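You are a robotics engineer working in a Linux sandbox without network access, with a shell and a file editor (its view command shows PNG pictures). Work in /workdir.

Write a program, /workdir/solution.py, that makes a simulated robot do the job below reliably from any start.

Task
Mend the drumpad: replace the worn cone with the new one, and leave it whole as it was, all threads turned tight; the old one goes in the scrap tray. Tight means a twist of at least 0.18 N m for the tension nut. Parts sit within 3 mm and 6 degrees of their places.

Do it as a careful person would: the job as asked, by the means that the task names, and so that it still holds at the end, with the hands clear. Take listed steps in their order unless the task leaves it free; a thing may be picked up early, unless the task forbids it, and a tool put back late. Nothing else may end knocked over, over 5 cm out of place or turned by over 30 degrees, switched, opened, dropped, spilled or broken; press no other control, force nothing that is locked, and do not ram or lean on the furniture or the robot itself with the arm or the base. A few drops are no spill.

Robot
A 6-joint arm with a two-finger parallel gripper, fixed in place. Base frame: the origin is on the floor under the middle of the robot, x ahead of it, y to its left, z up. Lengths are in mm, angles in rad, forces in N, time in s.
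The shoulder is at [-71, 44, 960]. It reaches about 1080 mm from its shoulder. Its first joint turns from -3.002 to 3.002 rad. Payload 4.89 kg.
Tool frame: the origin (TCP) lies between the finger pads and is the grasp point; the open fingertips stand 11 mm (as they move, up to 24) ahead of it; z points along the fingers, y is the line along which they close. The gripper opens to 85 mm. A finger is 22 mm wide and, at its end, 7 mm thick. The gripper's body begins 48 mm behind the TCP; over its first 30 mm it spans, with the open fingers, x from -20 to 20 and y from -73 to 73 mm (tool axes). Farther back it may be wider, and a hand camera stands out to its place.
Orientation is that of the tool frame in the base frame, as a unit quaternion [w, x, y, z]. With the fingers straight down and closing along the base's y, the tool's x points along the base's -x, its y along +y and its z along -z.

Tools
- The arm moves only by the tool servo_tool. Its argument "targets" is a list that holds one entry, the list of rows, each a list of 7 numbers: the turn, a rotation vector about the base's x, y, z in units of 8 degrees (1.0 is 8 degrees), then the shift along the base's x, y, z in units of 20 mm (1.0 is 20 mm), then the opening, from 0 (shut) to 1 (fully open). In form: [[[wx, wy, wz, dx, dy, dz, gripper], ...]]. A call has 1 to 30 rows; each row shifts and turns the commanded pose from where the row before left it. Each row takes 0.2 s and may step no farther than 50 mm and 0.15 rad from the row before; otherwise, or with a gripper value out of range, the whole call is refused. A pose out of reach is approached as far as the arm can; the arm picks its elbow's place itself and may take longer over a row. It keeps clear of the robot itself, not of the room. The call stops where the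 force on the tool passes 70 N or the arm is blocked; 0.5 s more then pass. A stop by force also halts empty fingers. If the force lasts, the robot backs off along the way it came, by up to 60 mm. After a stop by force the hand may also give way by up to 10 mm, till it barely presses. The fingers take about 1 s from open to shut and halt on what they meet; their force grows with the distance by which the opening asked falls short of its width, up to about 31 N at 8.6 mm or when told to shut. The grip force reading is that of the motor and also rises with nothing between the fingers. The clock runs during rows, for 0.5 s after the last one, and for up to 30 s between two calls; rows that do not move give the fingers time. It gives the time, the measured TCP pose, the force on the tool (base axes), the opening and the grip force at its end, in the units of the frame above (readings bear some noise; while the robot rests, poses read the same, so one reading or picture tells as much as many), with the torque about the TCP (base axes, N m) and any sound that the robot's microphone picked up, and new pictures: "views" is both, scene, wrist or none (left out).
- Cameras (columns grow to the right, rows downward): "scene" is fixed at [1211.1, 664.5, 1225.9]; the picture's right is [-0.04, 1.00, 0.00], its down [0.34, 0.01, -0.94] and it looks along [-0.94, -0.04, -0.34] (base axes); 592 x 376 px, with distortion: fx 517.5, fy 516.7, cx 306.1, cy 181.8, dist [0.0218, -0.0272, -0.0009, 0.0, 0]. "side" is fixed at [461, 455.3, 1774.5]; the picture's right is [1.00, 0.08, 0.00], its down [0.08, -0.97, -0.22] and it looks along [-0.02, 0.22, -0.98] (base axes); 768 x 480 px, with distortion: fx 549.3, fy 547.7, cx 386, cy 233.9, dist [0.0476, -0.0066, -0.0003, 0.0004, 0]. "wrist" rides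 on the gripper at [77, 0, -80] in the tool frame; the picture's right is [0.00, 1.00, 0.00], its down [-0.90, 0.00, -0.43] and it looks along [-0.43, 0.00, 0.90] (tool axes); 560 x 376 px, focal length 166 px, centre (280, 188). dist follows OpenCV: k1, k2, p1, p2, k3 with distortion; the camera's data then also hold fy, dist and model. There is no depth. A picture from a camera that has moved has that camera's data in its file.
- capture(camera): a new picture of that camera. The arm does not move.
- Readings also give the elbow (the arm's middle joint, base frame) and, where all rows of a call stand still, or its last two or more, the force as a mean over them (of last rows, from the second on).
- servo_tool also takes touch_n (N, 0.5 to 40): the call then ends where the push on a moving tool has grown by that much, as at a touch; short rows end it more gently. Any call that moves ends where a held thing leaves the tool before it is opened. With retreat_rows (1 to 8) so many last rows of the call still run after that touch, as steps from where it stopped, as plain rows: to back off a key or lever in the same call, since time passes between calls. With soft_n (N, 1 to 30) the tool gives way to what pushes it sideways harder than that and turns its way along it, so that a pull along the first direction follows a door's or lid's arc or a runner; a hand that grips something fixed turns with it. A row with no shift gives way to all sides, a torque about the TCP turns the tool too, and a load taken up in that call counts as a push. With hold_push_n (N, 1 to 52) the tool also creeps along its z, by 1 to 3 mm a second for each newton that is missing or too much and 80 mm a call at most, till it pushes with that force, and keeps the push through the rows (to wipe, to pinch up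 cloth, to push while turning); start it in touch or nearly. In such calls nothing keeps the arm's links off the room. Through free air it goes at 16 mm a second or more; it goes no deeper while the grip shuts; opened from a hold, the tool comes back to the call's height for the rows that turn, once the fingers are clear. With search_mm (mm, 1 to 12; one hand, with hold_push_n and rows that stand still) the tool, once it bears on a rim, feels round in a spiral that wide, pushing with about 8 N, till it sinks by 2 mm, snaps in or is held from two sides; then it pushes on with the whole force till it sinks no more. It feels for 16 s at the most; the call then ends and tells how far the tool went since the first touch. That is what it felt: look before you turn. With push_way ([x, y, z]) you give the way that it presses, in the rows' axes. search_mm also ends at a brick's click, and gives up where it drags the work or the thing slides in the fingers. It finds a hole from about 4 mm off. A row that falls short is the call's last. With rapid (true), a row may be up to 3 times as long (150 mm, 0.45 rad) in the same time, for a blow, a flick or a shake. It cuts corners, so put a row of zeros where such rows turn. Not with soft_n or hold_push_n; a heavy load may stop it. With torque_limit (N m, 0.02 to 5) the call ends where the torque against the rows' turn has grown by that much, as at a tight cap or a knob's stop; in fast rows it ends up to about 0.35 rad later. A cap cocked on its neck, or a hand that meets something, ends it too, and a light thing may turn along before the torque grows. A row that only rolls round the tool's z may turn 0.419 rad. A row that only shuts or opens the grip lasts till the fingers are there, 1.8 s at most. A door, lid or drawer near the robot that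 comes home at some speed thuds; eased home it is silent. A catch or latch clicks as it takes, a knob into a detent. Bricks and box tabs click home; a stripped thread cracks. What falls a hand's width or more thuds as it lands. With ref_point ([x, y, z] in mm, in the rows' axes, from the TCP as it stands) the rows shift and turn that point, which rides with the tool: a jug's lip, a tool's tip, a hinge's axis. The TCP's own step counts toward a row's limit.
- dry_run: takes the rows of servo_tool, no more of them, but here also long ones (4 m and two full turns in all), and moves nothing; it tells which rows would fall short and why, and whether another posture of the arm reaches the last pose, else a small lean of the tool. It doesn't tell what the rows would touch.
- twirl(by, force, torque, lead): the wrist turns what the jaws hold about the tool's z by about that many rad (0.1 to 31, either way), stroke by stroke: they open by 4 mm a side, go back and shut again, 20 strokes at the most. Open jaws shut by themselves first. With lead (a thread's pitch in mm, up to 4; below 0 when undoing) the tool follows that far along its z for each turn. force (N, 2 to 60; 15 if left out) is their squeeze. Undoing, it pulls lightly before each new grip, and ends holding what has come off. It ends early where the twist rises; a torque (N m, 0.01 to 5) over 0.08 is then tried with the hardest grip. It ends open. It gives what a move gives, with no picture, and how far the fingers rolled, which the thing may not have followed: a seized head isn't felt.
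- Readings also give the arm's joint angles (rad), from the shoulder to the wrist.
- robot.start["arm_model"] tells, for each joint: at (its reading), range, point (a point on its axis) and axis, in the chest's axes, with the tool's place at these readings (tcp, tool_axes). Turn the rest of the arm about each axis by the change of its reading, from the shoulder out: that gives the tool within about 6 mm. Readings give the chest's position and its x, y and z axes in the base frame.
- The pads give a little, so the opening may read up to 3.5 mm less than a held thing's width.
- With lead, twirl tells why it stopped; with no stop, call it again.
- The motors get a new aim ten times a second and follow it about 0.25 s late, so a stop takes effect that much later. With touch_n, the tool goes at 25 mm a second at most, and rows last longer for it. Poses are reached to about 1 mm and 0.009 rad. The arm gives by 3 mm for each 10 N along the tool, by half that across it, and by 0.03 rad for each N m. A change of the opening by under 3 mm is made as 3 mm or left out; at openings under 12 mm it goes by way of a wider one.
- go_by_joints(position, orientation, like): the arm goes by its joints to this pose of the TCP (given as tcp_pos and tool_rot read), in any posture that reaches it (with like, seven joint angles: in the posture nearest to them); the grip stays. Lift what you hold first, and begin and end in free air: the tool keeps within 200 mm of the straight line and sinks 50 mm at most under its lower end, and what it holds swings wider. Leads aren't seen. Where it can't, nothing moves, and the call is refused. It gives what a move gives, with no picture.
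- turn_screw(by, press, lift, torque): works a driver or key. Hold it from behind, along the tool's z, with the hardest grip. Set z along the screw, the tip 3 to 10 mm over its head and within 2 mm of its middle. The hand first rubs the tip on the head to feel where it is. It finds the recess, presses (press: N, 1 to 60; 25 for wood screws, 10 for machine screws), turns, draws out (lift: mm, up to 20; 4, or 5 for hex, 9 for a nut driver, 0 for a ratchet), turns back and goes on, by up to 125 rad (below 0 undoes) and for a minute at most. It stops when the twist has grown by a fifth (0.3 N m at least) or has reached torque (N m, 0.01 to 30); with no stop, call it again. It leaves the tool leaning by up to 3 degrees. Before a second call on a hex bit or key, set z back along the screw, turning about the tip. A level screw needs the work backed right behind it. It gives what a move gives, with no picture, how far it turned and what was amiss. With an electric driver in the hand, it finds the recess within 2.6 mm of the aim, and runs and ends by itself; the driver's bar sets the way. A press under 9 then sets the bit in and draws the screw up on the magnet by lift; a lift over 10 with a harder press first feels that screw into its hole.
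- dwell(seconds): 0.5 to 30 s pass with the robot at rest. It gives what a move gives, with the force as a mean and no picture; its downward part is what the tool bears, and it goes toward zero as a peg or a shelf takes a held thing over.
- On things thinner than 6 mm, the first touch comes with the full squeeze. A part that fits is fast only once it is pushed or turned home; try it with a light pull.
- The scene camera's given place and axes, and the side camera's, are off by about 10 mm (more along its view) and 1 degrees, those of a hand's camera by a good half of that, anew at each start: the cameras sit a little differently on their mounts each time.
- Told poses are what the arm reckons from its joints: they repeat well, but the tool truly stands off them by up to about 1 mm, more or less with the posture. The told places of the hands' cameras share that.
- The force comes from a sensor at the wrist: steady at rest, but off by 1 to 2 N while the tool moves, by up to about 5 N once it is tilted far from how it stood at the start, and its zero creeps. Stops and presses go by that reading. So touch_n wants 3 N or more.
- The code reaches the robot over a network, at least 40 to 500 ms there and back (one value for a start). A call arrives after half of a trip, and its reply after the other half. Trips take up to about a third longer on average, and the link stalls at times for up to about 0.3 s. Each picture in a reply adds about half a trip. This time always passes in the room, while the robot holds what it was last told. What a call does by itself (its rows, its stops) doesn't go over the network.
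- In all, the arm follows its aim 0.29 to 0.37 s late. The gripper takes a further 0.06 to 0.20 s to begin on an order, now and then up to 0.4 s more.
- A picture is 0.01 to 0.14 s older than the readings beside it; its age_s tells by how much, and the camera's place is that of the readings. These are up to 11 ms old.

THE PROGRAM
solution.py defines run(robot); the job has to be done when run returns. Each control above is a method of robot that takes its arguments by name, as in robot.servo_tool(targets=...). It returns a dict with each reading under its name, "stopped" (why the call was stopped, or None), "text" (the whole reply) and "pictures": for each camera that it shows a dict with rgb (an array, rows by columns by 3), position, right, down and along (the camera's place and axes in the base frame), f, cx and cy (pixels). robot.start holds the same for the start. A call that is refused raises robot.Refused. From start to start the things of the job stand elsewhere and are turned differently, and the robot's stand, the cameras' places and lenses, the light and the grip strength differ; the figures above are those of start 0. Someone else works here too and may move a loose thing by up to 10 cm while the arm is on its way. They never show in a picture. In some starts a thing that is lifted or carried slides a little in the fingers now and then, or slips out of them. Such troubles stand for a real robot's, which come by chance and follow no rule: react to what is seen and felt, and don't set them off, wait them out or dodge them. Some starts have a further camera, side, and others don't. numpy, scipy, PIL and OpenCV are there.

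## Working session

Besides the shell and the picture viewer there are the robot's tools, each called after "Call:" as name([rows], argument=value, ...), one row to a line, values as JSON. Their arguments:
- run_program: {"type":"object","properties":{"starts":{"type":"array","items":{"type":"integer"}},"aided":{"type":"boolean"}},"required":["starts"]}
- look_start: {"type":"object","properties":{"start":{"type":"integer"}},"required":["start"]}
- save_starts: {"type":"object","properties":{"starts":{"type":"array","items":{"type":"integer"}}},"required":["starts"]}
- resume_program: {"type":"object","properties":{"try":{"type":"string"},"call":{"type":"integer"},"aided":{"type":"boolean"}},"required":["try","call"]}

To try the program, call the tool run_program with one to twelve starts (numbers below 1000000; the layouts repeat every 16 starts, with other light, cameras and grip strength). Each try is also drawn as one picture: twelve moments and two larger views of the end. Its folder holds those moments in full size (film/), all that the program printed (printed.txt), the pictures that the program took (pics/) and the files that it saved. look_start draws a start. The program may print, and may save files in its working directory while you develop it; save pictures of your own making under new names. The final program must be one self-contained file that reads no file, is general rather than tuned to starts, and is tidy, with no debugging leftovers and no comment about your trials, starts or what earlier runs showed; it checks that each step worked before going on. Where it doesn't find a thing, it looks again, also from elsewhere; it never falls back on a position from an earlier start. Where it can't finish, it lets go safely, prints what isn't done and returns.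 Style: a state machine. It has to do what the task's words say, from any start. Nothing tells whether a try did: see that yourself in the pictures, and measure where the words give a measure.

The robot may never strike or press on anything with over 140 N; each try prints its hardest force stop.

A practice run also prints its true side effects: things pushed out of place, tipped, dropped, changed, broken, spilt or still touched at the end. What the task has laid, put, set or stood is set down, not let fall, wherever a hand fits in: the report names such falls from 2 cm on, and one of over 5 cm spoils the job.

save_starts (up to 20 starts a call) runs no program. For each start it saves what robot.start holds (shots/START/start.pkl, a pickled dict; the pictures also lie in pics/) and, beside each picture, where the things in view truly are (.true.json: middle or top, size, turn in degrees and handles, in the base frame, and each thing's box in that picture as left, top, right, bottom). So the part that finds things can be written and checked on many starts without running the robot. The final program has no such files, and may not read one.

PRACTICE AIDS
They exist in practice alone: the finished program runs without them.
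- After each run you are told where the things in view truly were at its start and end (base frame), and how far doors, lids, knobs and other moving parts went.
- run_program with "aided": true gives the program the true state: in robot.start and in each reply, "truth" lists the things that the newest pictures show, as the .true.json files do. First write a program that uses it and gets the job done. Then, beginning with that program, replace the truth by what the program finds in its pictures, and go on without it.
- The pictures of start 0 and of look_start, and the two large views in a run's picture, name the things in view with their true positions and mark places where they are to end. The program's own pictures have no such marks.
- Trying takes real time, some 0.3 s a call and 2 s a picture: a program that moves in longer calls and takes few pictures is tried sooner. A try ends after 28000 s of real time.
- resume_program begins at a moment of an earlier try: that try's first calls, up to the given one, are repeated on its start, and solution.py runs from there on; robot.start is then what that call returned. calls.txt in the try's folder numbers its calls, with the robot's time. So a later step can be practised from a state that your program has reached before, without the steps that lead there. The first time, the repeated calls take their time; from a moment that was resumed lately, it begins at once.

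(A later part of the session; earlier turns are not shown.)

```bash
cd /workdir; cat src/a_head.py src/b_geom.py src/c_arm.py src/g_bench.py
```

```text
"""Mends a mesh drumpad: takes it apart, swaps the worn cone for the new one and builds it up again.

Lengths are in mm and angles in rad. Heights of the parts count from the table top, with the drum whole.
"""
from contextlib import suppress
from copy import copy
from functools import cached_property
from itertools import product

import cv2
import numpy as np
from scipy import ndimage
from scipy.optimize import least_squares
from scipy.spatial.distance import cdist
from scipy.spatial.transform import Rotation

UP = np.array([0.0, 0.0, 1.0])
TAU = 2 * np.pi
THIRDS = np.arange(3) * TAU / 3

PADS = np.array([0.0, 0.0, 18.0])
CAMERA_PLACE = np.array([77.0, 0.0, -80.0])
CAMERA_AXES = np.array([[0.0, 1.0, 0.0], [-0.903, 0.0, -0.43], [-0.43, 0.0, 0.903]]).T

USUAL_TABLE = 740.0
SHELL_RADIUS, SHELL_TOP, SHELL_FLOOR, CUP_FLOOR, CUP_TOP = 76.0, 59.0, 11.5, 21.0, 31.0
HEAD_FOOT, MESH_HEIGHT, SPOT_RADIUS, RIM_BORE, RIM_RADIUS, RIM_TOP = 52.0, 59.6, 13.0, 77.0, 81.3, 69.0
HOOP_FOOT, HOOP_TOP, HOOP_BORE, HOOP_RADIUS = 56.0, 76.0, 82.0, 87.0
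EAR_TOP, EAR_RADIUS, HOLE_RADIUS = 60.0, 9.4, 3.7
LUG_TOP, STUD_CIRCLE, STUD_TOP, THREAD_LENGTH, PITCH = 38.0, 100.0, 76.0, 6.0, 1.0
NUT_RADIUS, NUT_LENGTH, NUT_TOP = 12.8, 35.0, 95.0
TRAY_HALF, TRAY_TOP, TRAY_FLOOR = 50.0, 30.0, 4.0
LEAFLET_LEAN, LEAFLET_TOP = 0.505, 270.0

CARRY_HEIGHT, TRAVEL_HEIGHT, SEARCH_HEIGHT, SAFE_HEIGHT = 80.0, 150.0, 240.0, 340.0
TURNING_HEIGHT, TURNING_OPENING = 104.0, 40.0
PINCH_HEIGHT, PINCH_OPENING = 84.2, 30.0
TIGHT, TIGHT_ENOUGH = 0.34, 0.26
FAINT_EDGE = 0.022
MOST_TROUBLES, MOST_ROLLS, MOST_STEPS = 16, 12, 400

NUTS = ("first nut", "second nut", "third nut")

# ---------------------------------------------------------------- geometry

def wrap(angle, period=TAU):
    return (angle + period / 2) % period - period / 2


def unit(angle):
    """The level unit vector (or vectors) of a bearing."""
    return np.stack([np.cos(angle), np.sin(angle)], -1)


def bearing(vector):
    return np.arctan2(vector[..., 1], vector[..., 0])


def length(vector):
    return np.linalg.norm(vector, axis=-1)


def at(xy, z):
    """Points in space from level places and heights."""
    xy = np.asarray(xy, float)[..., :2]
    return np.concatenate([xy, np.broadcast_to(z, xy.shape[:-1])[..., None]], -1)


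def turn(vector):
    return Rotation.from_rotvec(vector).as_matrix()


def turn_between(start, end):
    return Rotation.from_matrix(end @ start.T).as_rotvec()


def attitude(heading, tilt=(0.0, 0.0, 0.0)):
    """Tool axes with the fingers down and the camera toward a heading, then tilted by a rotation vector."""
    return turn(tilt) @ turn(UP * heading) @ np.diag([1.0, -1.0, -1.0])


def leaning(heading, lean):
    """Tool axes with the fingers leaning away from the camera's side, their pads still upright."""
    return attitude(heading, at(unit(heading + np.pi / 2), 0.0) * lean)


def split(axes):
    """The heading and the tilt of tool axes."""
    normal = np.cross(-UP, axes[:, 2])
    tilt = normal * np.arctan2(length(normal), -axes[2, 2]) / max(length(normal), 1e-9)
    return bearing((turn(-tilt) @ axes)[:, 0]), tilt


def lean_of(axes):
    return np.arctan2(-axes[2, 0], -axes[2, 2])

# ---------------------------------------------------------------- the arm

class Trouble(Exception):
    """A step did not work."""


class Arm:
    """Moves the tool to absolute poses and keeps track of the pose that the robot aims at."""

    WRIST_LIMIT, STAND_RADIUS = 2.95, 470.0

    def __init__(self, robot):
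        self.robot = robot
        self.read(robot.start)
        self.aim, self.aim_axes = self.place.copy(), self.axes.copy()
        self.opening, self.wary_moves = self.width, 0
        model = robot.start["arm_model"]
        joints = np.array(model["point"]) + robot.start["chest position"]
        across = np.array(model["axis"][1])
        self.base, self.shoulder_z = joints[0, :2], joints[1, 2]
        self.span = length(np.cross(joints[3] - joints[1], across)) + length(np.cross(joints[4] - joints[3], across))
        self.side_step = abs((joints[5] - joints[0]) @ across)
        self.wrist_step = abs((joints[6] - joints[5]) @ model["axis"][5])
        self.hand_length = abs((np.array(model["tcp"]) - model["point"][5]) @ model["axis"][6])

    def read(self, reply):
        w, x, y, z = reply["tool_rot"]
        self.reply = reply
        self.place = np.array(reply["tcp_pos"], float)
        self.axes = Rotation.from_quat([x, y, z, w]).as_matrix()
        self.twist = float(np.array(reply["wrist_torque"]) @ -UP)
        self.width = reply["width"]
        self.squeeze = reply["finger_force"]
        self.wrist = reply["joint angles"][-1]
        self.stopped = reply["stopped"]

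    def holds(self):
        return self.width > 3 and self.squeeze > 2

    def wrist_frame(self, place, axes):
        """The middle of the wrist at a pose, the bearing of the arm's plane and the axis of the last joint but one."""
        wrist = place - self.hand_length * axes[:, 2]
        offset = wrist[:2] - self.base
        swing = bearing(offset) - np.arcsin(self.side_step / max(length(offset), self.side_step + 1.0))
        slope = np.arctan2(axes[:2, 2] @ unit(swing), -axes[2, 2])
        return wrist, swing, at(np.cos(slope) * unit(swing), np.sin(slope))

    def housings(self, place, axes):
        """The middles of the wrist's three housings, the one at the forearm last."""
        wrist, swing, outward = self.wrist_frame(place, axes)
        inner = wrist - self.wrist_step * outward
        return np.array([wrist, inner, inner - self.side_step * at(unit(swing + np.pi / 2), 0.0)])

    def reach_left(self, place, axes):
        return self.span - length(self.housings(place, axes)[2] - at(self.base, self.shoulder_z))

    def wrist_for(self, place, axes):
        inward = -self.wrist_frame(place, axes)[2]
        return np.arctan2(-inward @ axes[:, 1], inward @ axes[:, 0])

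    def reaches(self, place, axes, rise):
        """Whether the arm can come down to a pose from some way above it."""
        off_stand = length(self.wrist_frame(place, axes)[0][:2] - self.base) > self.STAND_RADIUS
        return (off_stand and abs(self.wrist_for(place, axes)) < self.WRIST_LIMIT
                and min(self.reach_left(place, axes), self.reach_left(place + UP * rise, axes)) > 4.5)

    def homeward(self, xy):
        """The heading at which the last joint stands in the middle of its range."""
        return self.wrist_frame(at(xy, 0.0), attitude(0.0))[1] + np.pi

    def heading_for(self, xy, wrist):
        return self.homeward(xy) - wrist

    def within_reach(self, place, axes, spare=6.0):
        """A place, drawn toward the base as far as the arm needs."""
        place = np.array(place, float)
        for _ in range(20):
            if (lacking := spare - self.reach_left(place, axes)) <= 0:
                break
            place[:2] += (lacking + 0.5) * unit(bearing(self.base - place[:2]))
        return place

    def row(self, shift=(0.0, 0.0, 0.0), spin=(0.0, 0.0, 0.0)):
        return [*(np.asarray(spin) / np.radians(8.0)), *(np.asarray(shift) / 20.0), min(self.opening / 85.0, 1.0)]

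    def send(self, rows, **options):
        """Runs rows and says whether all of them ran."""
        for first in range(0, len(rows), 30):
            part = np.array(rows[first:first + 30], float)
            self.read(self.robot.servo_tool(targets=[part.tolist()], **options))
            for row in part:
                self.aim = self.aim + row[3:6] * 20.0
                self.aim_axes = turn(row[:3] * np.radians(8.0)) @ self.aim_axes
            astray = length(self.place - self.aim) > 12 or length(turn_between(self.axes, self.aim_axes)) > 0.1
            if self.stopped or astray or "out of reach" in self.reply["text"]:
                self.aim, self.aim_axes = self.place.copy(), self.axes.copy()
                return False
        return True

    def rows_through(self, poses):
        rows, place, axes = [], self.aim, self.aim_axes
        for next_place, next_axes in poses:
            rows.append(self.row(next_place - place, turn_between(axes, next_axes)))
            place, axes = next_place, next_axes
        return rows

    def line(self, start, goal, step, pivot=(0.0, 0.0, 0.0)):
        """Poses that take a point of the tool along a straight line, turning the way that the last joint allows."""
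        (heading, tilt), (goal_heading, goal_tilt) = split(start[1]), split(goal[1])
        about = wrap(self.homeward(goal[0]) - self.homeward(start[0])) - (self.wrist_for(*goal) - self.wrist_for(*start))
        sweep = about + wrap(goal_heading - heading - about)
        first, last = start[0] + start[1] @ pivot, goal[0] + goal[1] @ pivot
        way = length(last - first) + abs(sweep) * length(np.asarray(pivot))
        count = int(np.ceil(max(way / step, (abs(sweep) + length(goal_tilt - tilt)) / 0.14, 1) - 1e-6))
        parts = np.arange(1, count + 1) / count
        turned = [attitude(heading + sweep * part, tilt + (goal_tilt - tilt) * part) for part in parts]
        places = [self.within_reach(first + (last - first) * part - axes @ pivot, axes, 1.0) for part, axes in zip(parts, turned)]
        return list(zip(places[:-1] + [goal[0]], turned))

    def trust_reading(self):
        """Pulls the aim toward the measured pose; right only while the tool touches nothing."""
        miss, twist = self.place - self.aim, turn_between(self.aim_axes, self.axes)
        self.aim = self.aim + miss * np.where(np.abs(miss) > 1.2, 0.9, 0.4)
        self.aim_axes = turn(twist * np.where(np.abs(twist) > 0.012, 0.9, 0.3)) @ self.aim_axes

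    def follow(self, poses):
        """A move through free air. A wary one goes slowly and ends at a touch."""
        options, self.wary_moves = {"touch_n": 25.0} if self.wary_moves > 0 else {}, self.wary_moves - 1
        if not self.send(self.rows_through(poses), **options):
            raise Trouble("a move ended early: %s" % (self.stopped or "out of reach"))
        self.trust_reading()

    def move(self, place, axes=None, step=35.0):
        goal = np.asarray(place, float), self.aim_axes if axes is None else axes
        self.follow(self.line((self.aim, self.aim_axes), goal, step))

    def settle(self, place, axes, tolerance=0.5, angle=0.01):
        """A move that is repeated until the measured pose agrees."""
        for _ in range(4):
            if length((self.place - place) * (1, 1, 0.4)) < tolerance and length(turn_between(self.axes, axes)) < angle:
                return
            self.move(place, axes)

    def swing(self, place, axes):
        """A move along an arc round the base, which keeps the arm off the robot's stand."""
        poses = self.line((self.aim, self.aim_axes), (place, axes), 30.0)
        start, goal = self.aim[:2] - self.base, place[:2] - self.base
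        parts = np.arange(1, len(poses) + 1) / len(poses)
        radii = length(start) + (length(goal) - length(start)) * parts
        arc = self.base + radii[:, None] * unit(bearing(start) + wrap(bearing(goal) - bearing(start)) * parts)
        self.follow([(at(xy, pose[0][2]), pose[1]) for xy, pose in zip(arc, poses)])

    def feel(self, z, force=4.0, step=1.5, along=UP):
        """A slow move up or down along a line; says whether it ended at a touch."""
        count = int(np.ceil(max(abs(z - self.aim[2]) / step, 1)))
        return not self.send([self.row(along / along[2] * (z - self.aim[2]) / count)] * count, touch_n=force)

    def roll(self, angle, rise=0.0, pace=0.41, first=(), **options):
        """Turns the hand about the upright through the TCP, clockwise from above, after some first rows."""
        pace = pace if length(split(self.aim_axes)[1]) < 0.03 else min(pace, 0.145)
        count = int(np.ceil(max(abs(angle) / pace, abs(rise), 1)))
        return self.send([*first] + [self.row(UP * rise / count, -UP * angle / count)] * count, **options)

    def grip_row(self, opening):
        self.opening = opening
        return self.row()

    def grip(self, opening):
        self.send([self.grip_row(opening)])

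    def rest(self):
        """Stands still for a steady reading."""
        self.send([self.row()] * 2)


# ---------------------------------------------------------------- the bench

def find_leaflet(views, centre, table, bearings):
    """The stud behind which the leaflet leans, the distance of its foot and its slant, by where the views agree."""
    across, heights = np.meshgrid(np.arange(-160, 161, 4.0), np.arange(24, 170, 4.0))

    def agreement(plane):
        back, foot, slant = plane
        depth = foot + slant * across + LEAFLET_LEAN * heights
        points = at(centre + across[..., None] * unit(back - np.pi / 2) + depth[..., None] * unit(back), table + heights)
        details = []
        for view in views:
            light = view.sample(view.light, points)
            detail = cv2.GaussianBlur(light, (0, 0), 1.0) - cv2.GaussianBlur(light, (0, 0), 3.0)
            details.append(np.clip(detail, -0.1, 0.1) * cv2.erode(view.sees(points).astype(np.uint8), np.ones((7, 7))))
        return np.mean(np.sum(details, 0) ** 2 - np.sum(np.square(details), 0))

    back, foot, slant = max(product(bearings, np.arange(112, 260, 7.0), (-0.06, 0.0, 0.06)), key=agreement)
    return max(product([back], foot + np.arange(-6, 7, 2.0), slant + np.arange(-3, 4) * 0.02), key=agreement)


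def find_edge(views, centre, table, way):
    """How far the table top goes on from the drum in one direction, as far as the views show."""
    along, outward = np.meshgrid(np.arange(-280, 281, 4.0), np.arange(130, 380, 2.0))
    points = at(centre + outward[..., None] * unit(way) + along[..., None] * unit(way + np.pi / 2), table)
    steps = []
    for view in views:
        colour, seen = cv2.GaussianBlur(np.log(view.sample(view.rgb, points) + 12), (1, 3), 0), view.sees(points)
        steps.append(np.where(seen[4:] & seen[:-4], length(colour[4:] - colour[:-4]), np.nan))
    strength = np.ma.median(np.ma.masked_invalid(np.hstack(steps)), axis=1).filled(0.0)
    return outward[2 + np.argmax(strength), 0] if strength.max() > max(0.1, 3 * np.median(strength)) else outward[-1, 0]


def hand_points(opening):
    """Points on the outside of the fingers, their links, the gripper's body and the camera, in the tool frame."""
    half, tip = opening / 2, fingertips(opening)
    sections = [(tip, 11, half + 7), (tip - 16, 11, half + 9), (tip - 30, 12, half + 12), (tip - 39, 19, half + 24),
                (tip - 54, 20, half / 2 + 47), (-48, 20, 73), (-70, 20, 73)]
    fingers = [(x * thick, side * (half + (wide - half) * part), z) for z, thick, wide in sections
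               for x in (-1, 0, 1) for side in (-1, 1) for part in (0, 0.5, 1)]
    ring = unit(all_round(12))
    body = [at(radius * ring, z) for radius, z in ((40, -62.0), (50, -74.0), (50, -100.0), (50, -130.0), (55, -190.0))]
    return np.vstack([fingers, *body,
                      at(CAMERA_PLACE[:2] + 16 * ring, -66.0), at(CAMERA_PLACE[:2] + 30 * ring, -86.0)])


class Bench:
    """The table, the drum's shell, the leaflet that leans behind it and the things whose places are known."""

    def __init__(self, fit, views):
        self.centre, self.table = fit.values[6:8].copy(), fit.values[8]
        self.back, self.foot, self.slant = find_leaflet(views, self.centre, self.table, fit.values[9] + THIRDS)
        self.left, self.front, self.right = (find_edge(views, self.centre, self.table, self.back + k * np.pi / 2) for k in (1, 2, 3))
        ring = circle(self.point(self.centre), np.array([[140.0], [160.0], [180.0]]), all_round(60))
        tints = [(np.log(view.sample(view.rgb, ring) + 12) - view.sample(view.light, ring)[..., None])[view.sees(ring)] for view in views]
        self.cast = np.median(np.vstack(tints), axis=0)
        self.build()

    def build(self):
        centre, table, ways = self.centre, self.table, unit(self.back + THIRDS)
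        self.frame = np.array([unit(self.back - np.pi / 2), unit(self.back)]).T
        self.studs = dict(zip(NUTS, centre + STUD_CIRCLE * ways))
        self.seat = Stack(self.point(centre, MESH_HEIGHT), turn(UP * self.back))
        self.things, self.decoys = {}, []
        self.posts = {"cup": posts(centre, 21, table + CUP_TOP), "shell": np.vstack([
            posts(centre + 73 * unit(all_round(120)), 4, table + SHELL_TOP), posts(centre, 70, table + SHELL_FLOOR),
            posts([self.beside(x, -100) for x in (-18, 0, 18)], 16, table + 8),
            posts([self.beside(x, 0) for x in range(-60, 61, 12)], 12, table + CUP_FLOOR - 3),
            posts([centre + radius * ways for radius in (80, 89)], 9.5, table + LUG_TOP),
            posts(centre + STUD_CIRCLE * ways, 9, table + HEAD_FOOT), posts(centre + STUD_CIRCLE * ways, 4, table + STUD_TOP)])}

    def put(self, thing):
        self.things[thing.name], self.posts[thing.name] = thing, thing.posts()

    def remove(self, name):
        self.posts.pop(name, None)
        return self.things.pop(name, None)

    def shun(self, xy):
        """Keeps things from being put at a place again."""
        self.posts["shunned"] = np.vstack([self.posts.get("shunned", np.empty((0, 4))), posts(xy[:2], 10, self.table + 5)])

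    def rules_out(self, thing):
        """Whether a piece's place is off the table, that of a known thing, or that of something that only looks like a piece."""
        if not isinstance(thing, Piece):
            return False
        others = [other for other in (*self.things.values(), *self.decoys) if isinstance(other, Piece)]
        inside = self.gaps(thing.middle[None], ("cup", "stack", "hoop", "head", "shunned"))[0] < -3
        return inside or self.inset(thing.middle) < 0 or any(length(other.middle - thing.middle) < 15 for other in others)

    def hides(self, thing, view):
        return self.gaps(np.linspace(thing.middle, view.place, 60), (thing.name, "cup", "shunned")).min() < 0

    def on_stud(self, name, rise):
        return Nut(name).resting(self.point(self.studs[name], NUT_TOP - NUT_LENGTH + rise))

    def in_cup(self, cone):
        return cone.resting(self.point(self.centre, CUP_FLOOR))

    def laid(self, part, xy, way):
        return part.posed(self.point(xy, MESH_HEIGHT - part.FOOT), turn(UP * way))

    def lies_flat(self, part):
        return part.sits_at(self.laid(part, part.middle, part.way), 0.04)

    def settled(self, part):
        """A round part's pose, made exact if it is on its seat or flat on the table."""
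        if part.sits_at(self.seat):
            return part.posed(self.seat.middle, self.seat.axes)
        return self.laid(part, part.middle, part.way) if self.lies_flat(part) else part

    def point(self, xy, height=0.0):
        return at(xy, self.table + height)

    def beside(self, right, back):
        return self.centre + self.frame @ (right, back)

    def before_leaflet(self, points, height=0.0):
        x, y = np.moveaxis((points[..., :2] - self.centre) @ self.frame, -1, 0)
        return self.foot + self.slant * x + LEAFLET_LEAN * height - y

    def inset(self, points):
        """How far places lie inside the table's edges."""
        x, y = np.moveaxis((points[..., :2] - self.centre) @ self.frame, -1, 0)
        return np.minimum(np.minimum(self.left + x, self.right - x), self.front + y)

    def gaps(self, points, skip=(), ducking=False):
        """How far each point in space is from the nearest thing. Only when ducking is there room under what sits on the drum."""
        others = np.vstack([posts(self.centre, 0, 0)] + [these for name, these in self.posts.items() if name not in skip])
        heights = points[:, 2] - self.table
        apart = np.maximum(cdist(points[:, :2], others[:, :2]) - others[:, 2], points[:, 2:] - others[:, 3])
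        if ducking:
            on_drum = others[:, 3] > self.table + SHELL_TOP + 5
            apart[:, on_drum] = np.maximum(apart[:, on_drum], HEAD_FOOT - 8 - heights[:, None])
        return np.minimum(apart.min(1), np.maximum(0.89 * self.before_leaflet(points, heights), heights - LEAFLET_TOP))

    def floor(self, xy):
        """The point of whatever bears a small thing at a level place."""
        head, tray = self.things.get("stack", self.things.get("head")), self.things.get("tray")
        if head and length(xy[:2] - head.middle[:2]) < RIM_RADIUS:
            return at(xy, head.middle[2])
        if length(xy[:2] - self.centre) < SHELL_RADIUS:
            return self.point(xy, CUP_FLOOR if length(xy[:2] - self.centre) < 16 else SHELL_FLOOR)
        return self.point(xy, TRAY_FLOOR if tray and tray.contains(self.point(xy)) else 0.0)

    def spots(self, radius, inset, skip=(), hollow=False):
        """Places on the table, away from its corners, with the gap that a disc or a ring would have to all else there."""
        def gap(xy):
            return np.minimum(self.gaps(self.point(xy), skip), length(xy - self.centre) - SHELL_RADIUS)

        places = grid(self.centre, 330, 10.0).reshape(-1, 2)
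        places = places[(self.inset(places) > inset) & (length(places - self.beside(-self.left, -self.front)) > radius + 20)]
        gaps = np.min([gap(places + radius * way) for way in unit(all_round(48))], axis=0) - 3 if hollow else gap(places) - radius
        free = gaps > 4
        if "tray" in self.things and not hollow:
            free &= length(places - self.things["tray"].middle[:2]) > TRAY_HALF
        return places[free], gaps[free]

    def nooks(self):
        """Places along the drum and the leaflet's foot, where a small thing is easily overlooked."""
        return [*(self.centre + 118 * unit(self.back + all_round(9))), *(self.beside(x, self.foot - 25) for x in (-160, -85, 85, 160))]

    def uncovered(self, view):
        """The pixels that show none of the things whose places are known."""
        mask = ~view.cover(circle(self.point(self.centre), SHELL_RADIUS, all_round(24)))
        for x, y, radius, top in np.vstack(list(self.posts.values())):
            mask &= ~view.cover(np.vstack([circle(at((x, y), z), radius + 4, all_round(8)) for z in (self.table, top + 2)]))
        return mask & ~view.cover(self.things["tray"].points()) if "tray" in self.things else mask

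    def bare(self, view):
        """The pixels that show the table top, but for things whose places aren't known."""
        points = view.on_level(np.moveaxis(np.indices(view.light.shape)[::-1], 0, -1), self.table)
        return (self.inset(points) > 7) & (self.before_leaflet(points) > 6) & self.uncovered(view)

    def changes(self, before, view):
        """How much new detail each pixel shows, against an earlier view from the same pose."""
        old, new = (cv2.GaussianBlur(np.log(each.rgb + 25), (0, 0), 0.8) for each in (before, view))
        excess = np.maximum(new - cv2.dilate(old, np.ones((3, 3))), cv2.erode(old, np.ones((3, 3))) - new).max(2)
        return np.clip(excess - 0.03, 0.0, 0.12) * length(view.edges) * self.uncovered(view)

    def tinted(self, view, colour):
        red, green, blue = np.moveaxis(np.log(view.rgb + 12) - self.cast, 2, 0)
        return {"blue": (blue - red > 0.3) & (blue - green > 0.1),
                "red": (red - green > 0.35) & (red - 2 * green + blue > 0.25),
                "ochre": (green - blue > 0.25) & (2 * green > red + blue)}[colour]

    def recognise(self, thing, views, place, half, rises):
        """A thing's pose near a place, with its score. A cone may be propped up, and its colour counts, apart from the sensor's in the cup."""
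        if not isinstance(thing, Cone):
            return thing.recognised(views, place, half)
        sensor, options = circle(self.point(self.centre, CUP_FLOOR), 17.0, all_round(16)), []
        for rise in rises:
            cone, score = thing.recognised(views, place + UP * rise, half)
            tints = np.hstack([self.tinted(view, cone.colour)[view.cover(cone.points()) & ~view.cover(sensor)] for view in views])
            options.append((cone, score * min(0.2 + 1.6 * tints.sum() / (len(tints) + 1), 1.0) - min(rise / 500, 0.03)))
        return max(options, key=lambda option: option[1])

    def intruder(self, view, place):
        """A coloured thing that shows near a place at which the table should be bare, or None."""
        near = view.cover(circle(place, 70.0, all_round(16))) & self.bare(view) & (view.clear > 0)
        return next((thing for thing in self.things.values() if thing.colour and np.sum(self.tinted(view, thing.colour) & near) > 300), None)

    def peaks(self, views, marks, blur):
        """The places on the table at which the marked pixels of some views meet, the clearest first."""
        places = grid(self.centre, 400, 2.0)
        signs = sum(view.sample(mark.astype(np.float32) * view.clear, self.point(places, 18.0)) for view, mark in zip(views, marks))
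        signs = ndimage.gaussian_filter(signs * (self.inset(places) > 0) * (self.before_leaflet(places) > 0), blur)
        peaks = (signs == ndimage.maximum_filter(signs, 15)) & (signs > 0.15 * signs.max())
        return places[peaks][np.argsort(-signs[peaks])]

    def leads(self, thing, views):
        """Places near which a thing may be, each with how far round it to look."""
        if isinstance(thing, Round):
            return [(self.point(thing.middle), 200)]
        marks = [self.tinted(view, thing.colour) if thing.colour else length(view.edges) * self.bare(view) for view in views]
        if isinstance(thing, Tray):
            return [(self.point(xy), 20) for xy in self.peaks(views, marks, 14)[:6]]
        found = [(self.floor(xy), 20) for xy in (thing.middle, *self.peaks(views, marks, 4)[:6])]
        holders = [(self.floor(self.things[name].middle), half) for name, half in (("stack", 66), ("tray", 36)) if name in self.things]
        return found if thing.colour else found + holders
```

```bash
cd /workdir; sed -n 1,480p src/h_job.py
```

```text
# ---------------------------------------------------------------- the job

class Job:
    """The state machine. Each state does one step, checks it and names the next state.

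    An errand names a thing and the state that delivers it once it is in the hand. Trouble leads to the state
    "recover", which has the thing put aside or looked for, so that the errand can begin anew.
    """

    def __init__(self, robot):
        self.robot, self.arm = robot, Arm(robot)
        self.errands = [(name, "put_aside") for name in NUTS] + [("bench", "take_stock"), ("stack", "park_part")]
        self.errands += [("worn cone", "scrap_cone"), ("new cone", "seat_cone"), ("stack", "fit_part")]
        self.errands += [(name, "start_nut") for name in NUTS[::-1]] + [("bench", "take_stock")]
        self.drum_leads, self.drum_foot, self.first_view, self.first_looks = [], None, None, []
        self.mount, self.bench = np.zeros(6), None
        self.turns = dict.fromkeys(NUTS, 0.0)
        self.missing, self.put_off, self.just_found, self.vain_searches = {}, {}, None, 0
        self.failed_grips, self.rolls = [], 0
        self.held, self.grasp, self.pad_height, self.stack_aside = None, None, None, None

    # ------------------------------------------------------------ moving and looking

    def view(self):
        picture = self.robot.capture(camera="wrist")["pictures"]["wrist"]
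        return View(picture, self.mount, self.arm.width)

    def over_table(self, place, axes, opening):
        """How far the hand stays above the table at a pose, apart from the fingers' ends."""
        hand = hand_points(opening)
        return place[2] + (hand[hand[:, 2] < -20] @ axes[2]).min() - self.bench.table - 6

    def room(self, place, axes, opening, skip=(), ducking=False):
        """How far the hand and the wrist are from the nearest thing at a pose."""
        bench, housings = self.bench, self.arm.housings(place, axes)
        wrist_room = np.minimum(bench.gaps(housings), np.maximum(housings[:, 2] - bench.table, -bench.inset(housings))) - 70
        hand_room = bench.gaps(place + hand_points(opening) @ axes.T, skip, ducking)
        return min(hand_room.min(), wrist_room.min(), self.over_table(place, axes, opening))

    def clear(self, place, axes):
        load_room = self.bench.gaps(self.load_at(place, axes).points()).min() if self.held else np.inf
        return load_room > 16 and self.room(place, axes, max(self.arm.width, self.arm.opening)) > 9

    def travel(self, goal, axes):
        """Goes up, across and down to a pose, and carries a load no higher than it has to."""
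        arm = self.arm
        pivot = self.grasp[0] if self.held else np.zeros(3)
        stops = [(arm.aim, arm.aim_axes), (goal, axes)]
        if length(goal[:2] - arm.aim[:2]) > 6 or length(turn_between(arm.aim_axes, axes)) > 0.2:
            for z in self.bench.table + np.arange(CARRY_HEIGHT if self.held and not self.missing else TRAVEL_HEIGHT, SAFE_HEIGHT + 60, 10):
                tops = [(arm.within_reach(at(place, z), way) if place[2] < z else place, way) for place, way in stops]
                if all(self.clear(*pose) for pose in tops + arm.line(*tops, 12.0, pivot)):
                    break
            else:
                raise Trouble("the hand has no free way")
            stops[1:1] = [top for top, stop in zip(tops, stops) if top[0][2] > stop[0][2]]
        poses = []
        for start, end in zip(stops, stops[1:]):
            poses += arm.line(start, end, 35.0, pivot) + [end] * (0 if end is stops[-1] else 2)
        arm.follow(poses)

    def look_from(self, xy, height, wrist):
        arm = self.arm
        arm.opening = arm.opening if self.held else 85.0
        axes = attitude(arm.heading_for(xy, wrist))
        place = arm.within_reach(self.bench.point(xy, height), axes)
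        while not self.clear(place, axes) and place[2] < self.bench.table + SAFE_HEIGHT:
            place = arm.within_reach(place + at(-8 * unit(self.bench.back), 8.0), axes)
        self.travel(place, axes)
        return self.view()

    def look_round(self, xy, height, wrists=(-1.57, 1.57)):
        return [self.look_from(xy, height, wrist) for wrist in sorted(wrists, reverse=bool(self.arm.wrist > 0))]

    def confirm(self, thing, views, half):
        """A thing as the views show it close to its pose, or None. What is hidden counts as being there."""
        views = [view for view in views if not self.bench.hides(thing, view)]
        if not views:
            return thing
        seen, score = thing.adjusted(views, half, half / 16)
        self.note("confirm", thing.name, len(views), seen.middle - thing.middle, score)
        return seen if score > thing.FAINT and np.abs(seen.middle - thing.middle).max() < 0.9 * half else None

    def feel_top(self, top, span):
        """The height at which the shut fingers meet a thing's top, within a span of where it is expected."""
        arm = self.arm
        arm.settle(top + UP * (fingertips(0) + span), arm.aim_axes, 1.0)
        touched = arm.feel(top[2] + fingertips(0) - span, 3.5, 1.2)
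        z = arm.place[2] - fingertips(0)
        arm.move(arm.aim + UP * 30)
        if not touched:
            raise Trouble("the fingers feel nothing where something should be")
        return z

    # ------------------------------------------------------------ holding

    def load_at(self, place, axes):
        return self.held.posed(place + axes @ self.grasp[0], axes @ self.grasp[1])

    def hand_for(self, load, grasp=None):
        """The pose of the hand that has a thing at a pose. A grasp is the thing's pose in the tool frame."""
        offset, own_axes = grasp or self.grasp
        axes = load.axes @ own_axes.T
        return load.middle - axes @ offset, axes

    def hold(self, thing):
        self.bench.remove(thing.name)
        self.turns.pop(thing.name, None)
        self.held, self.grasp = thing, ((thing.middle - self.arm.place) @ self.arm.axes, self.arm.axes.T @ thing.axes)

    def check_grip(self):
        if not self.arm.holds() or self.head_slipped():
            raise Trouble("the %s left the fingers" % ("head" if self.head_slipped() else self.held.name))

    def head_slipped(self):
        return isinstance(self.held, Stack) and self.arm.holds() and self.arm.width < HOOP_RADIUS - RIM_BORE - 2.5

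    def failures(self, place, axes):
        """How often a grip has failed near a pose since the last good one."""
        return sum(length(place - pose[0]) < 15 and length(turn_between(axes, pose[1])) < 0.3 for pose in self.failed_grips)

    def lower(self, place, axes, back):
        """Takes the open hand down to a grip from some way back."""
        self.arm.settle(place + back, axes)
        if self.arm.feel(place[2], 6.0, 4.5, back):
            raise Trouble("the fingers met something on their way down")
        self.arm.trust_reading()
        self.arm.settle(place, axes, 0.6)

    def carry(self, load, above):
        """Takes the held thing to some way above a pose."""
        place, axes = self.hand_for(load)
        self.travel(self.arm.within_reach(place + UP * above, axes, 2.0), axes)
        self.check_grip()

    def sink(self, z):
        """Lowers the held thing to a height of the hand; says whether it ended at a touch. A jolt at the outset is none."""
        start = self.arm.place[2]
        touched = self.arm.feel(z, 3.5, 1.2)
        if touched and self.arm.place[2] > start - 1:
            touched = self.arm.feel(z, 3.5, 1.2)
        self.check_grip()
        return touched

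    def set_down(self, load, above, below):
        """Lowers the held thing until it touches, and says how far above the expected height that was."""
        place, axes = self.hand_for(load)
        self.arm.settle(place + UP * above, axes, 0.4)
        touched = self.sink(place[2] - below)
        self.note("down", load.name, touched, self.arm.place - place, self.arm.width)
        if not touched:
            raise Trouble("nothing bears the %s" % self.held.name)
        return self.arm.place[2] - place[2]

    def release(self, thing, opening, rise):
        self.arm.grip(opening)
        self.held = None
        self.bench.put(thing)
        self.arm.trust_reading()
        self.arm.move(self.arm.within_reach(self.arm.aim + UP * rise, self.arm.aim_axes, 2.0), step=15.0)

    # ------------------------------------------------------------ getting to know the bench

    def find_drum(self):
        arm = self.arm
        if not self.drum_leads:
            places = grid(arm.base, 1100, 4.0)
            cameras = [View(picture) for name, picture in self.robot.start["pictures"].items() if name != "wrist"]
            score = sum(ndimage.maximum_filter(ring_score(view, places, USUAL_TABLE + 73), 13) for view in cameras)
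            score = ndimage.uniform_filter(score, 13) * (length(places - arm.base) > arm.STAND_RADIUS)
            for _ in range(4):
                self.drum_leads.append(peak(score, places)[0])
                score *= length(places - self.drum_leads[-1]) > 150
        near = self.drum_leads.pop(0)
        arm.opening = 85.0
        radius, z = max(length(arm.place[:2] - arm.base), 530.0), max(arm.place[2], USUAL_TABLE + SAFE_HEIGHT)
        arm.move(arm.within_reach(at(arm.place, z), arm.aim_axes))
        arm.move(arm.within_reach(at(arm.base + radius * unit(bearing(arm.place[:2] - arm.base)), z), arm.aim_axes))
        stand = arm.base + min(radius, 750.0) * unit(bearing(near - arm.base))
        arm.swing(at(stand, z), attitude(arm.heading_for(stand, -np.pi / 2)))
        self.mount = np.zeros(6)
        self.first_view = self.view()
        middle, score = find_spot(self.first_view, near, USUAL_TABLE + MESH_HEIGHT, 140)
        if score < 0.3:
            raise Trouble("the drum is not in view")
        self.drum_leads.insert(0, middle)
        self.drum_foot = at(middle, USUAL_TABLE)
        return "measure_drum"

    def measure_drum(self):
        arm, foot = self.arm, self.drum_foot
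        home = arm.homeward(foot)
        self.first_looks = []
        for way, offset, height, wrist in ((0, 40, 320, -1.57), (0, 40, 320, 1.57), (1.57, 90, 205, 1.57),
                                           (0, -25, 160, 0.0), (-1.57, 90, 205, -1.57), (0, 60, 175, -2.6)):
            xy = foot[:2] + offset * unit(home + way)
            axes = attitude(arm.heading_for(xy, wrist))
            arm.move(arm.within_reach(at(xy, foot[2] + height), axes), axes)
            self.first_looks.append((arm.place, arm.axes, self.view()))
        views = [look[2] for look in self.first_looks]
        fit = DrumFit(views, foot)
        self.note("drum", fit.values, fit.support(0), fit.support(3, 4, 5))
        if fit.support(0) < 0.3 or fit.support(3, 4, 5) < 0.9:
            raise Trouble("the drum's outline is not clear")
        top = min((ring[0] for ring in fit.rings(fit.values)[3:]), key=lambda top: length(top[:2] - arm.base))
        arm.opening = 0.0
        arm.move(top + UP * 60, attitude(arm.heading_for(top, -2.6)))
        fit.set_table(self.feel_top(top, 20.0) - NUT_TOP)
        self.mount = fit.values[:6]
        self.first_view.remount(self.mount)
        bench = self.bench = Bench(fit, [self.first_view] + views)
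        self.note("bench", bench.table, bench.foot, bench.slant, bench.left, bench.front, bench.right)
        for thing in (bench.seat, bench.in_cup(Cone("worn cone", "ochre")), *(bench.on_stud(name, 0.0) for name in NUTS)):
            bench.put(thing)
        for thing in (Tray("tray", bench.point(bench.centre)), Cone("new cone", "blue").resting(bench.point(bench.centre))):
            found, score = self.sightings(thing, views[:2])[0]
            self.note("first", found.name, found.middle, score)
            bench.put(found)
            if score < thing.CLEAR:
                self.lose(found)
        return "choose"

    def sightings(self, thing, views):
        """Poses that a thing may have, each with its score, the best first."""
        rises = np.arange(0.0, 70.0 if self.vain_searches else 1.0, 12.0)
        found = [self.bench.recognise(thing, views, place, half, rises) for place, half in self.bench.leads(thing, views)]
        return sorted([sighting for sighting in found if not self.bench.rules_out(sighting[0])] + [(thing, -1.0)], key=lambda sighting: -sighting[1])

    def look_past_known(self, xy, height, wrists):
        """Views without the outlines of the things whose places are known."""
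        views = self.look_round(xy, height, wrists)
        for view, thing in product(views, self.bench.things.values()):
            if isinstance(thing, Nut):
                view.edges[view.cover(thing.points())] = 0.0
            if not (isinstance(thing, Cone) and self.bench.hides(thing, view)):
                view.erase(thing.strokes(view))
        return views

    def changed_places(self):
        """Looks once more from where the drum was measured, for places that show something new."""
        views, marks = [], []
        self.arm.opening = 85.0
        for place, axes, before in self.first_looks:
            self.travel(place, axes)
            self.arm.settle(place, axes)
            views.append(self.view())
            marks.append(self.bench.changes(before, views[-1]))
        return self.bench.peaks(views, marks, 4)[:3]

    def hints(self, thing):
        """Places that are worth a close look, as they turn up in views from where a thing was and from elsewhere."""
        bench = self.bench
        for index, xy in enumerate((thing.middle[:2], bench.beside(-150, -20), bench.beside(20, -110), bench.beside(140, 30))):
            views = self.look_past_known(xy, SEARCH_HEIGHT - 30 * self.vain_searches, np.array([-1.57, 1.57]) + 0.5 * self.vain_searches)
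            yield from [(rough.middle, 15) for rough, score in self.sightings(thing, views)[:2] if score > thing.CLEAR / 2]
            if index == 0 and isinstance(thing, Nut) and not self.held:
                yield from [(xy, 15) for xy in self.changed_places()]
        if isinstance(thing, Nut) and self.vain_searches != 1:
            yield from [(xy, 42) for xy in sorted(bench.nooks(), key=lambda xy: length(xy - thing.middle[:2]))]

    def back_on_stud(self, nut):
        """Whether a nut that was lost near its stud sits on it, as the fingers feel."""
        if length(nut.middle[:2] - self.bench.studs[nut.name]) > 60 or nut.middle[2] < self.bench.table + HOOP_TOP:
            return False
        lean, low, high = self.stroke(nut.name)
        self.reach_nut(nut.name, lean, np.clip(self.arm.wrist, low, high))
        self.arm.grip(0.0)
        width = self.arm.width
        self.arm.grip(TURNING_OPENING)
        self.arm.move(self.arm.aim + UP * 16)
        return abs(width - 2 * NUT_RADIUS) < 3

    def search(self):
        bench, thing = self.bench, next(iter(self.missing.values()))
        if isinstance(thing, Nut) and not self.held and not self.vain_searches and self.back_on_stud(thing):
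            self.turns[thing.name] = THREAD_LENGTH / PITCH
            return self.found(bench.on_stud(thing.name, THREAD_LENGTH))
        for xy, half in self.hints(thing):
            place = bench.floor(xy) if isinstance(thing, Piece) else bench.point(xy)
            views = self.look_past_known(place, TRAVEL_HEIGHT + 30 * isinstance(thing, Round), (-2.1, 0.0, 2.1))
            found, score = bench.recognise(thing, views, place, half, np.arange(0.0, 70.0 if self.vain_searches else 20.0, 6.0))
            if isinstance(thing, Nut) and len(open_views := [view for view in views if not bench.hides(found, view)]) == 2:
                found, score = found.recognised(open_views, bench.floor(found.middle), 5)
            self.note("close", found.middle, found.tilt, found.way, score)
            if score > thing.CLEAR * (1 - 0.07 * self.vain_searches) and not bench.rules_out(found):
                return self.found(found)
        print("The %s is nowhere to be seen." % thing.name)
        bench.decoys, self.vain_searches = [], self.vain_searches + 1
        if self.vain_searches < 3:
            return "search"
        return "put_off_nut" if isinstance(thing, Nut) and thing.name not in self.put_off else "give_up"

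    def put_off_nut(self):
        """Leaves a nut that isn't found to the end, when there is less on the table to hide it."""
        name = next(iter(self.missing))
        self.put_off[name], self.vain_searches = self.missing.pop(name), 0
        self.errands = [errand for errand in self.errands if errand[0] != name] + [(name, "start_nut")]
        return "choose"

    def take_stock(self):
        """Checks that the loose things on the table are still where they were left."""
        bench = self.bench
        loose = [thing for thing in bench.things.values() if length(thing.middle[:2] - bench.centre) > SHELL_RADIUS and thing.name not in self.turns]
        views = self.look_round(np.mean([thing.middle for thing in loose], axis=0), SEARCH_HEIGHT)
        for thing in loose:
            if not self.confirm(thing, views, 6):
                self.lose(thing)
        return self.done()

    # ------------------------------------------------------------ keeping track

    def known(self, name):
        return self.held if self.held and self.held.name == name else self.bench.things.get(name)

    def lose(self, thing):
        self.bench.remove(thing.name)
        self.turns.pop(thing.name, None)
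        self.missing.update((part.name, part) for part in thing.parts())
        return "choose"

    def found(self, thing):
        bench = self.bench
        del self.missing[thing.name]
        bench.put(bench.settled(thing) if isinstance(thing, Round) else thing)
        self.just_found, self.vain_searches = thing.name, 0
        if thing.name == "head" and "hoop" in self.missing:
            self.missing["hoop"] = Hoop(thing.middle, thing.axes)
        if "head" in bench.things and "hoop" in bench.things and bench.things["hoop"].sits_at(bench.things["head"]):
            bench.remove("head")
            hoop = bench.remove("hoop")
            bench.put(bench.settled(Stack(hoop.middle, hoop.axes)))
        return "choose"

    def done(self):
        del self.errands[0]
        return "choose"

    def scrapped(self):
        return self.bench.things["tray"].contains(self.bench.things["worn cone"].middle)

    def choose(self):
        if self.missing:
            return "search"
        if not self.errands:
            if self.scrapped():
                return "withdraw"
            self.errands.append(("worn cone", "scrap_cone"))
        if self.held and self.errands[0] == (self.held.name, "park_part"):
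            return "park_part"
        self.errands = [errand for errand in self.errands if errand[0] not in ("head", "hoop")]
        if self.errands[0][0] == "stack" and not self.known("stack"):
            self.errands.insert(0, self.toward_stack())
        name, delivery = self.errands[0]
        if self.held or name == "bench":
            return delivery
        thing = self.known(name)
        if not thing:
            return self.lose(self.put_off[name])
        if name == "stack" and (self.bench.lies_flat(thing) if delivery == "park_part" else thing.sits_at(self.bench.seat)):
            return self.done()
        if isinstance(thing, Round):
            return "make_room" if delivery == "park_part" else "take_part"
        if name in self.turns:
            return "undo_nut" if delivery == "put_aside" else "drive_nut"
        if delivery == "scrap_cone" and self.scrapped():
            return self.done()
        if thing.resting_tilt() and delivery != "put_aside":
            self.errands.insert(0, (name, "put_aside"))
        return "take_piece"

    # ------------------------------------------------------------ loose nuts and cones

    def holds_on(self, piece, side, best_lean):
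        """Ways to take a piece: the point between the pads, the heading, a flaw, the opening and the leans, the best first.

        A piece that lies in a tight place may be taken in other ways than by its sides, just to get it out.
        """
        leans = ((best_lean,) if best_lean else ()) + piece.HOLDS[piece.resting_tilt()][3]
        any_lean = 0.0, -0.3, 0.3, -0.5, 0.5, -0.7, 0.7
        for opening in piece.OPENING, piece.OPENING - 10:
            if piece.lies():
                yield side, piece.way + np.pi, 0, opening, leans
                yield side, piece.way, 5, opening, [lean for lean in leans if lean > -0.4]
            else:
                yield from [(side, heading, 0, opening, leans) for heading in self.arm.heading_for(side, np.arange(-14, 15) * 0.2)]
        if piece.lies():
            for change, more in product(piece.OTHER_TURNS, (6, -2)):
                yield at(piece.middle, side[2]), piece.way + change, 14, piece.OPENING + more, any_lean
        if piece.lies() and isinstance(piece, Nut):
            for change, height in product((0.0, np.pi), (5.0, 0.0)):
                yield piece.point(height) + UP * 3, piece.way + change, 13 - height, 28.0, any_lean

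    def way_in(self, piece, place, axes, opening, skip):
        """The room at a grip and the way back from it: straight up, or along the fingers from under what sits on the drum."""
        above = piece.points()[:, 2].max() + 6 - place[2] - (hand_points(opening) @ axes[2]).min()
        ways = [(self.room(place, axes, opening, skip), UP * above)]
        if ways[0][0] < 2 and abs(lean_of(axes)) > 0.25:
            back = -48 * axes[:, 2]
            ways.append((min(self.room(place + back * part, axes, opening, skip, part < 1) for part in (0, 0.25, 0.5, 1)), back))
        return max(ways, key=lambda way: way[0])

    def grips(self, piece, best_lean=None):
        """Grips on a piece: the merit, the pose of the hand, its opening, its way back and the piece as the hand sees it."""
        arm, bench = self.arm, self.bench
        height, between_pads = piece.HOLDS[piece.resting_tilt()][:2]
        inward = at(bench.centre - piece.middle[:2], 0.0)
        in_shell = length(inward) < SHELL_RADIUS and piece.middle[2] < bench.table + HEAD_FOOT
        in_cup, off_wall = in_shell and length(inward) < 5, 0.13 * inward * in_shell
        skip = piece.name, "shunned", "cup" if in_cup else ""
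        for target, heading, flaw, opening, leans in self.holds_on(piece, piece.point(height) + UP * 4.5 * in_cup, best_lean):
            if bench.gaps(target + at(np.linspace(-0.5, 0.5, 15)[:, None] * opening * unit(heading + np.pi / 2), 0.0), skip, True).min() < -0.5:
                continue
            as_seen = piece.posed(piece.middle, turn(UP * (0.0 if piece.lies() else heading - piece.way)) @ piece.axes)
            for lean in leans:
                axes = leaning(heading, lean)
                place = target + off_wall - axes @ between_pads
                place[2] = max(place[2], bench.floor(piece.middle)[2] + 1.2 - (hand_points(25.0) @ axes[2]).min())
                if arm.reaches(place, axes, 45) and (way := self.way_in(piece, place, axes, opening, skip))[0] > -3:
                    room, back = way
                    flaws = flaw + 14 * abs(lean - leans[0]) + 0.7 * abs(opening - piece.OPENING) + 25 * self.failures(place, axes)
                    merit = min(room, 14) + 6 * min(room - 2, 0) - flaws - 0.2 * abs(arm.wrist_for(place, axes) - arm.wrist)
                    yield merit, place, axes, opening, back, as_seen

    def way_out(self, piece):
        """The pose in which the shut fingertips bear on a lying piece and the shift that rolls it into the open, or None."""
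        arm, bench, points = self.arm, self.bench, piece.points()
        crest = at(piece.point(piece.HOLDS[piece.resting_tilt()][0]), points[:, 2].max())

        def gaps(points):
            return bench.gaps(points.reshape(-1, 3), (piece.name, "shunned"))

        def openness(shift):
            end = crest + shift
            return np.minimum(gaps(circle(end, 30.0, all_round(12))), 50).mean() + min(bench.inset(end), 70) + min(arm.reach_left(end, attitude(0.0)), 40)

        shifts = [shift for shift in at(32 * unit(piece.way + np.array([-1.57, 1.57])), 0.0) if gaps(crest + shift / 3).min() > 8]
        for shift in sorted(shifts, key=openness, reverse=True):
            ways = []
            for wrist, lean in product(np.arange(-14, 15) * 0.2, np.arange(-6, 5) * 0.15):
                axes = leaning(arm.heading_for(crest, wrist), lean)
                for edge in (11 * np.sign(lean),) if lean else (0, -8, 8):
                    place, lead = crest - axes @ (edge, 0.0, fingertips(0)), edge * axes[:, 0] @ shift / length(shift)
                    if arm.reaches(place, axes, 30) and arm.reaches(place + shift, axes, 30):
                        room = min(self.room(place + shift * part, axes, 0.0, (piece.name,)) for part in (0.0, 0.5, 1.0))
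                        ways += [(min(room, 5) + 0.4 * lead - 12 * abs(lean), place, axes)] * int(room > 0)
            if ways:
                return *max(ways, key=lambda way: way[0])[1:], shift
        return None

    def roll_piece(self):
        arm, piece = self.arm, self.bench.things[self.errands[0][0]]
        place, axes, shift = self.way_out(piece)
        print("The %s is hard to get at and is rolled into the open." % piece.name)
        self.note("drag", piece.middle, piece.way, shift, lean_of(axes))
        self.failed_grips, self.rolls, arm.opening, arm.wary_moves = [], self.rolls + 1, 0.0, 1
        self.travel(place + UP * 24, axes)
        arm.settle(place + UP * 12, axes, 1.0)
        if not arm.feel(place[2] - 8, 3.5, 1.2):
            raise Trouble("the fingers don't feel the %s" % piece.name)
        self.note("touched", arm.place - place)
        arm.send([arm.row(-UP * 2)] + [arm.row(shift / 14)] * 14, touch_n=16)
        self.note("dragged", arm.place - place, arm.stopped, arm.reply["wrist_force"])
        arm.move(arm.within_reach(arm.aim + UP * 35, arm.aim_axes, 2.0))
        return self.lose(piece.posed(piece.middle + shift / 2, piece.axes))

    def take_piece(self):
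        arm, (name, delivery) = self.arm, self.errands[0]
        piece = self.bench.things[name]
        grips = list(self.grips(piece, self.stroke(name)[0] if delivery == "start_nut" else None))
        tries = sum(length(place - piece.middle) < 45 for place, _ in self.failed_grips)
        stuck = tries > 1 or all(grip[0] < piece.POOR_GRIP for grip in grips)
        if stuck and piece.lies() and self.rolls < MOST_ROLLS and self.way_out(piece):
            return "roll_piece"
        if not grips:
            self.bench.decoys.append(piece)
            raise Trouble("the hand has no room at the %s" % name)
        merit, place, axes, arm.opening, back, piece = max(grips, key=lambda grip: grip[0])
        self.note("grip", name, merit, lean_of(axes), piece.tilt, arm.opening, back)
```

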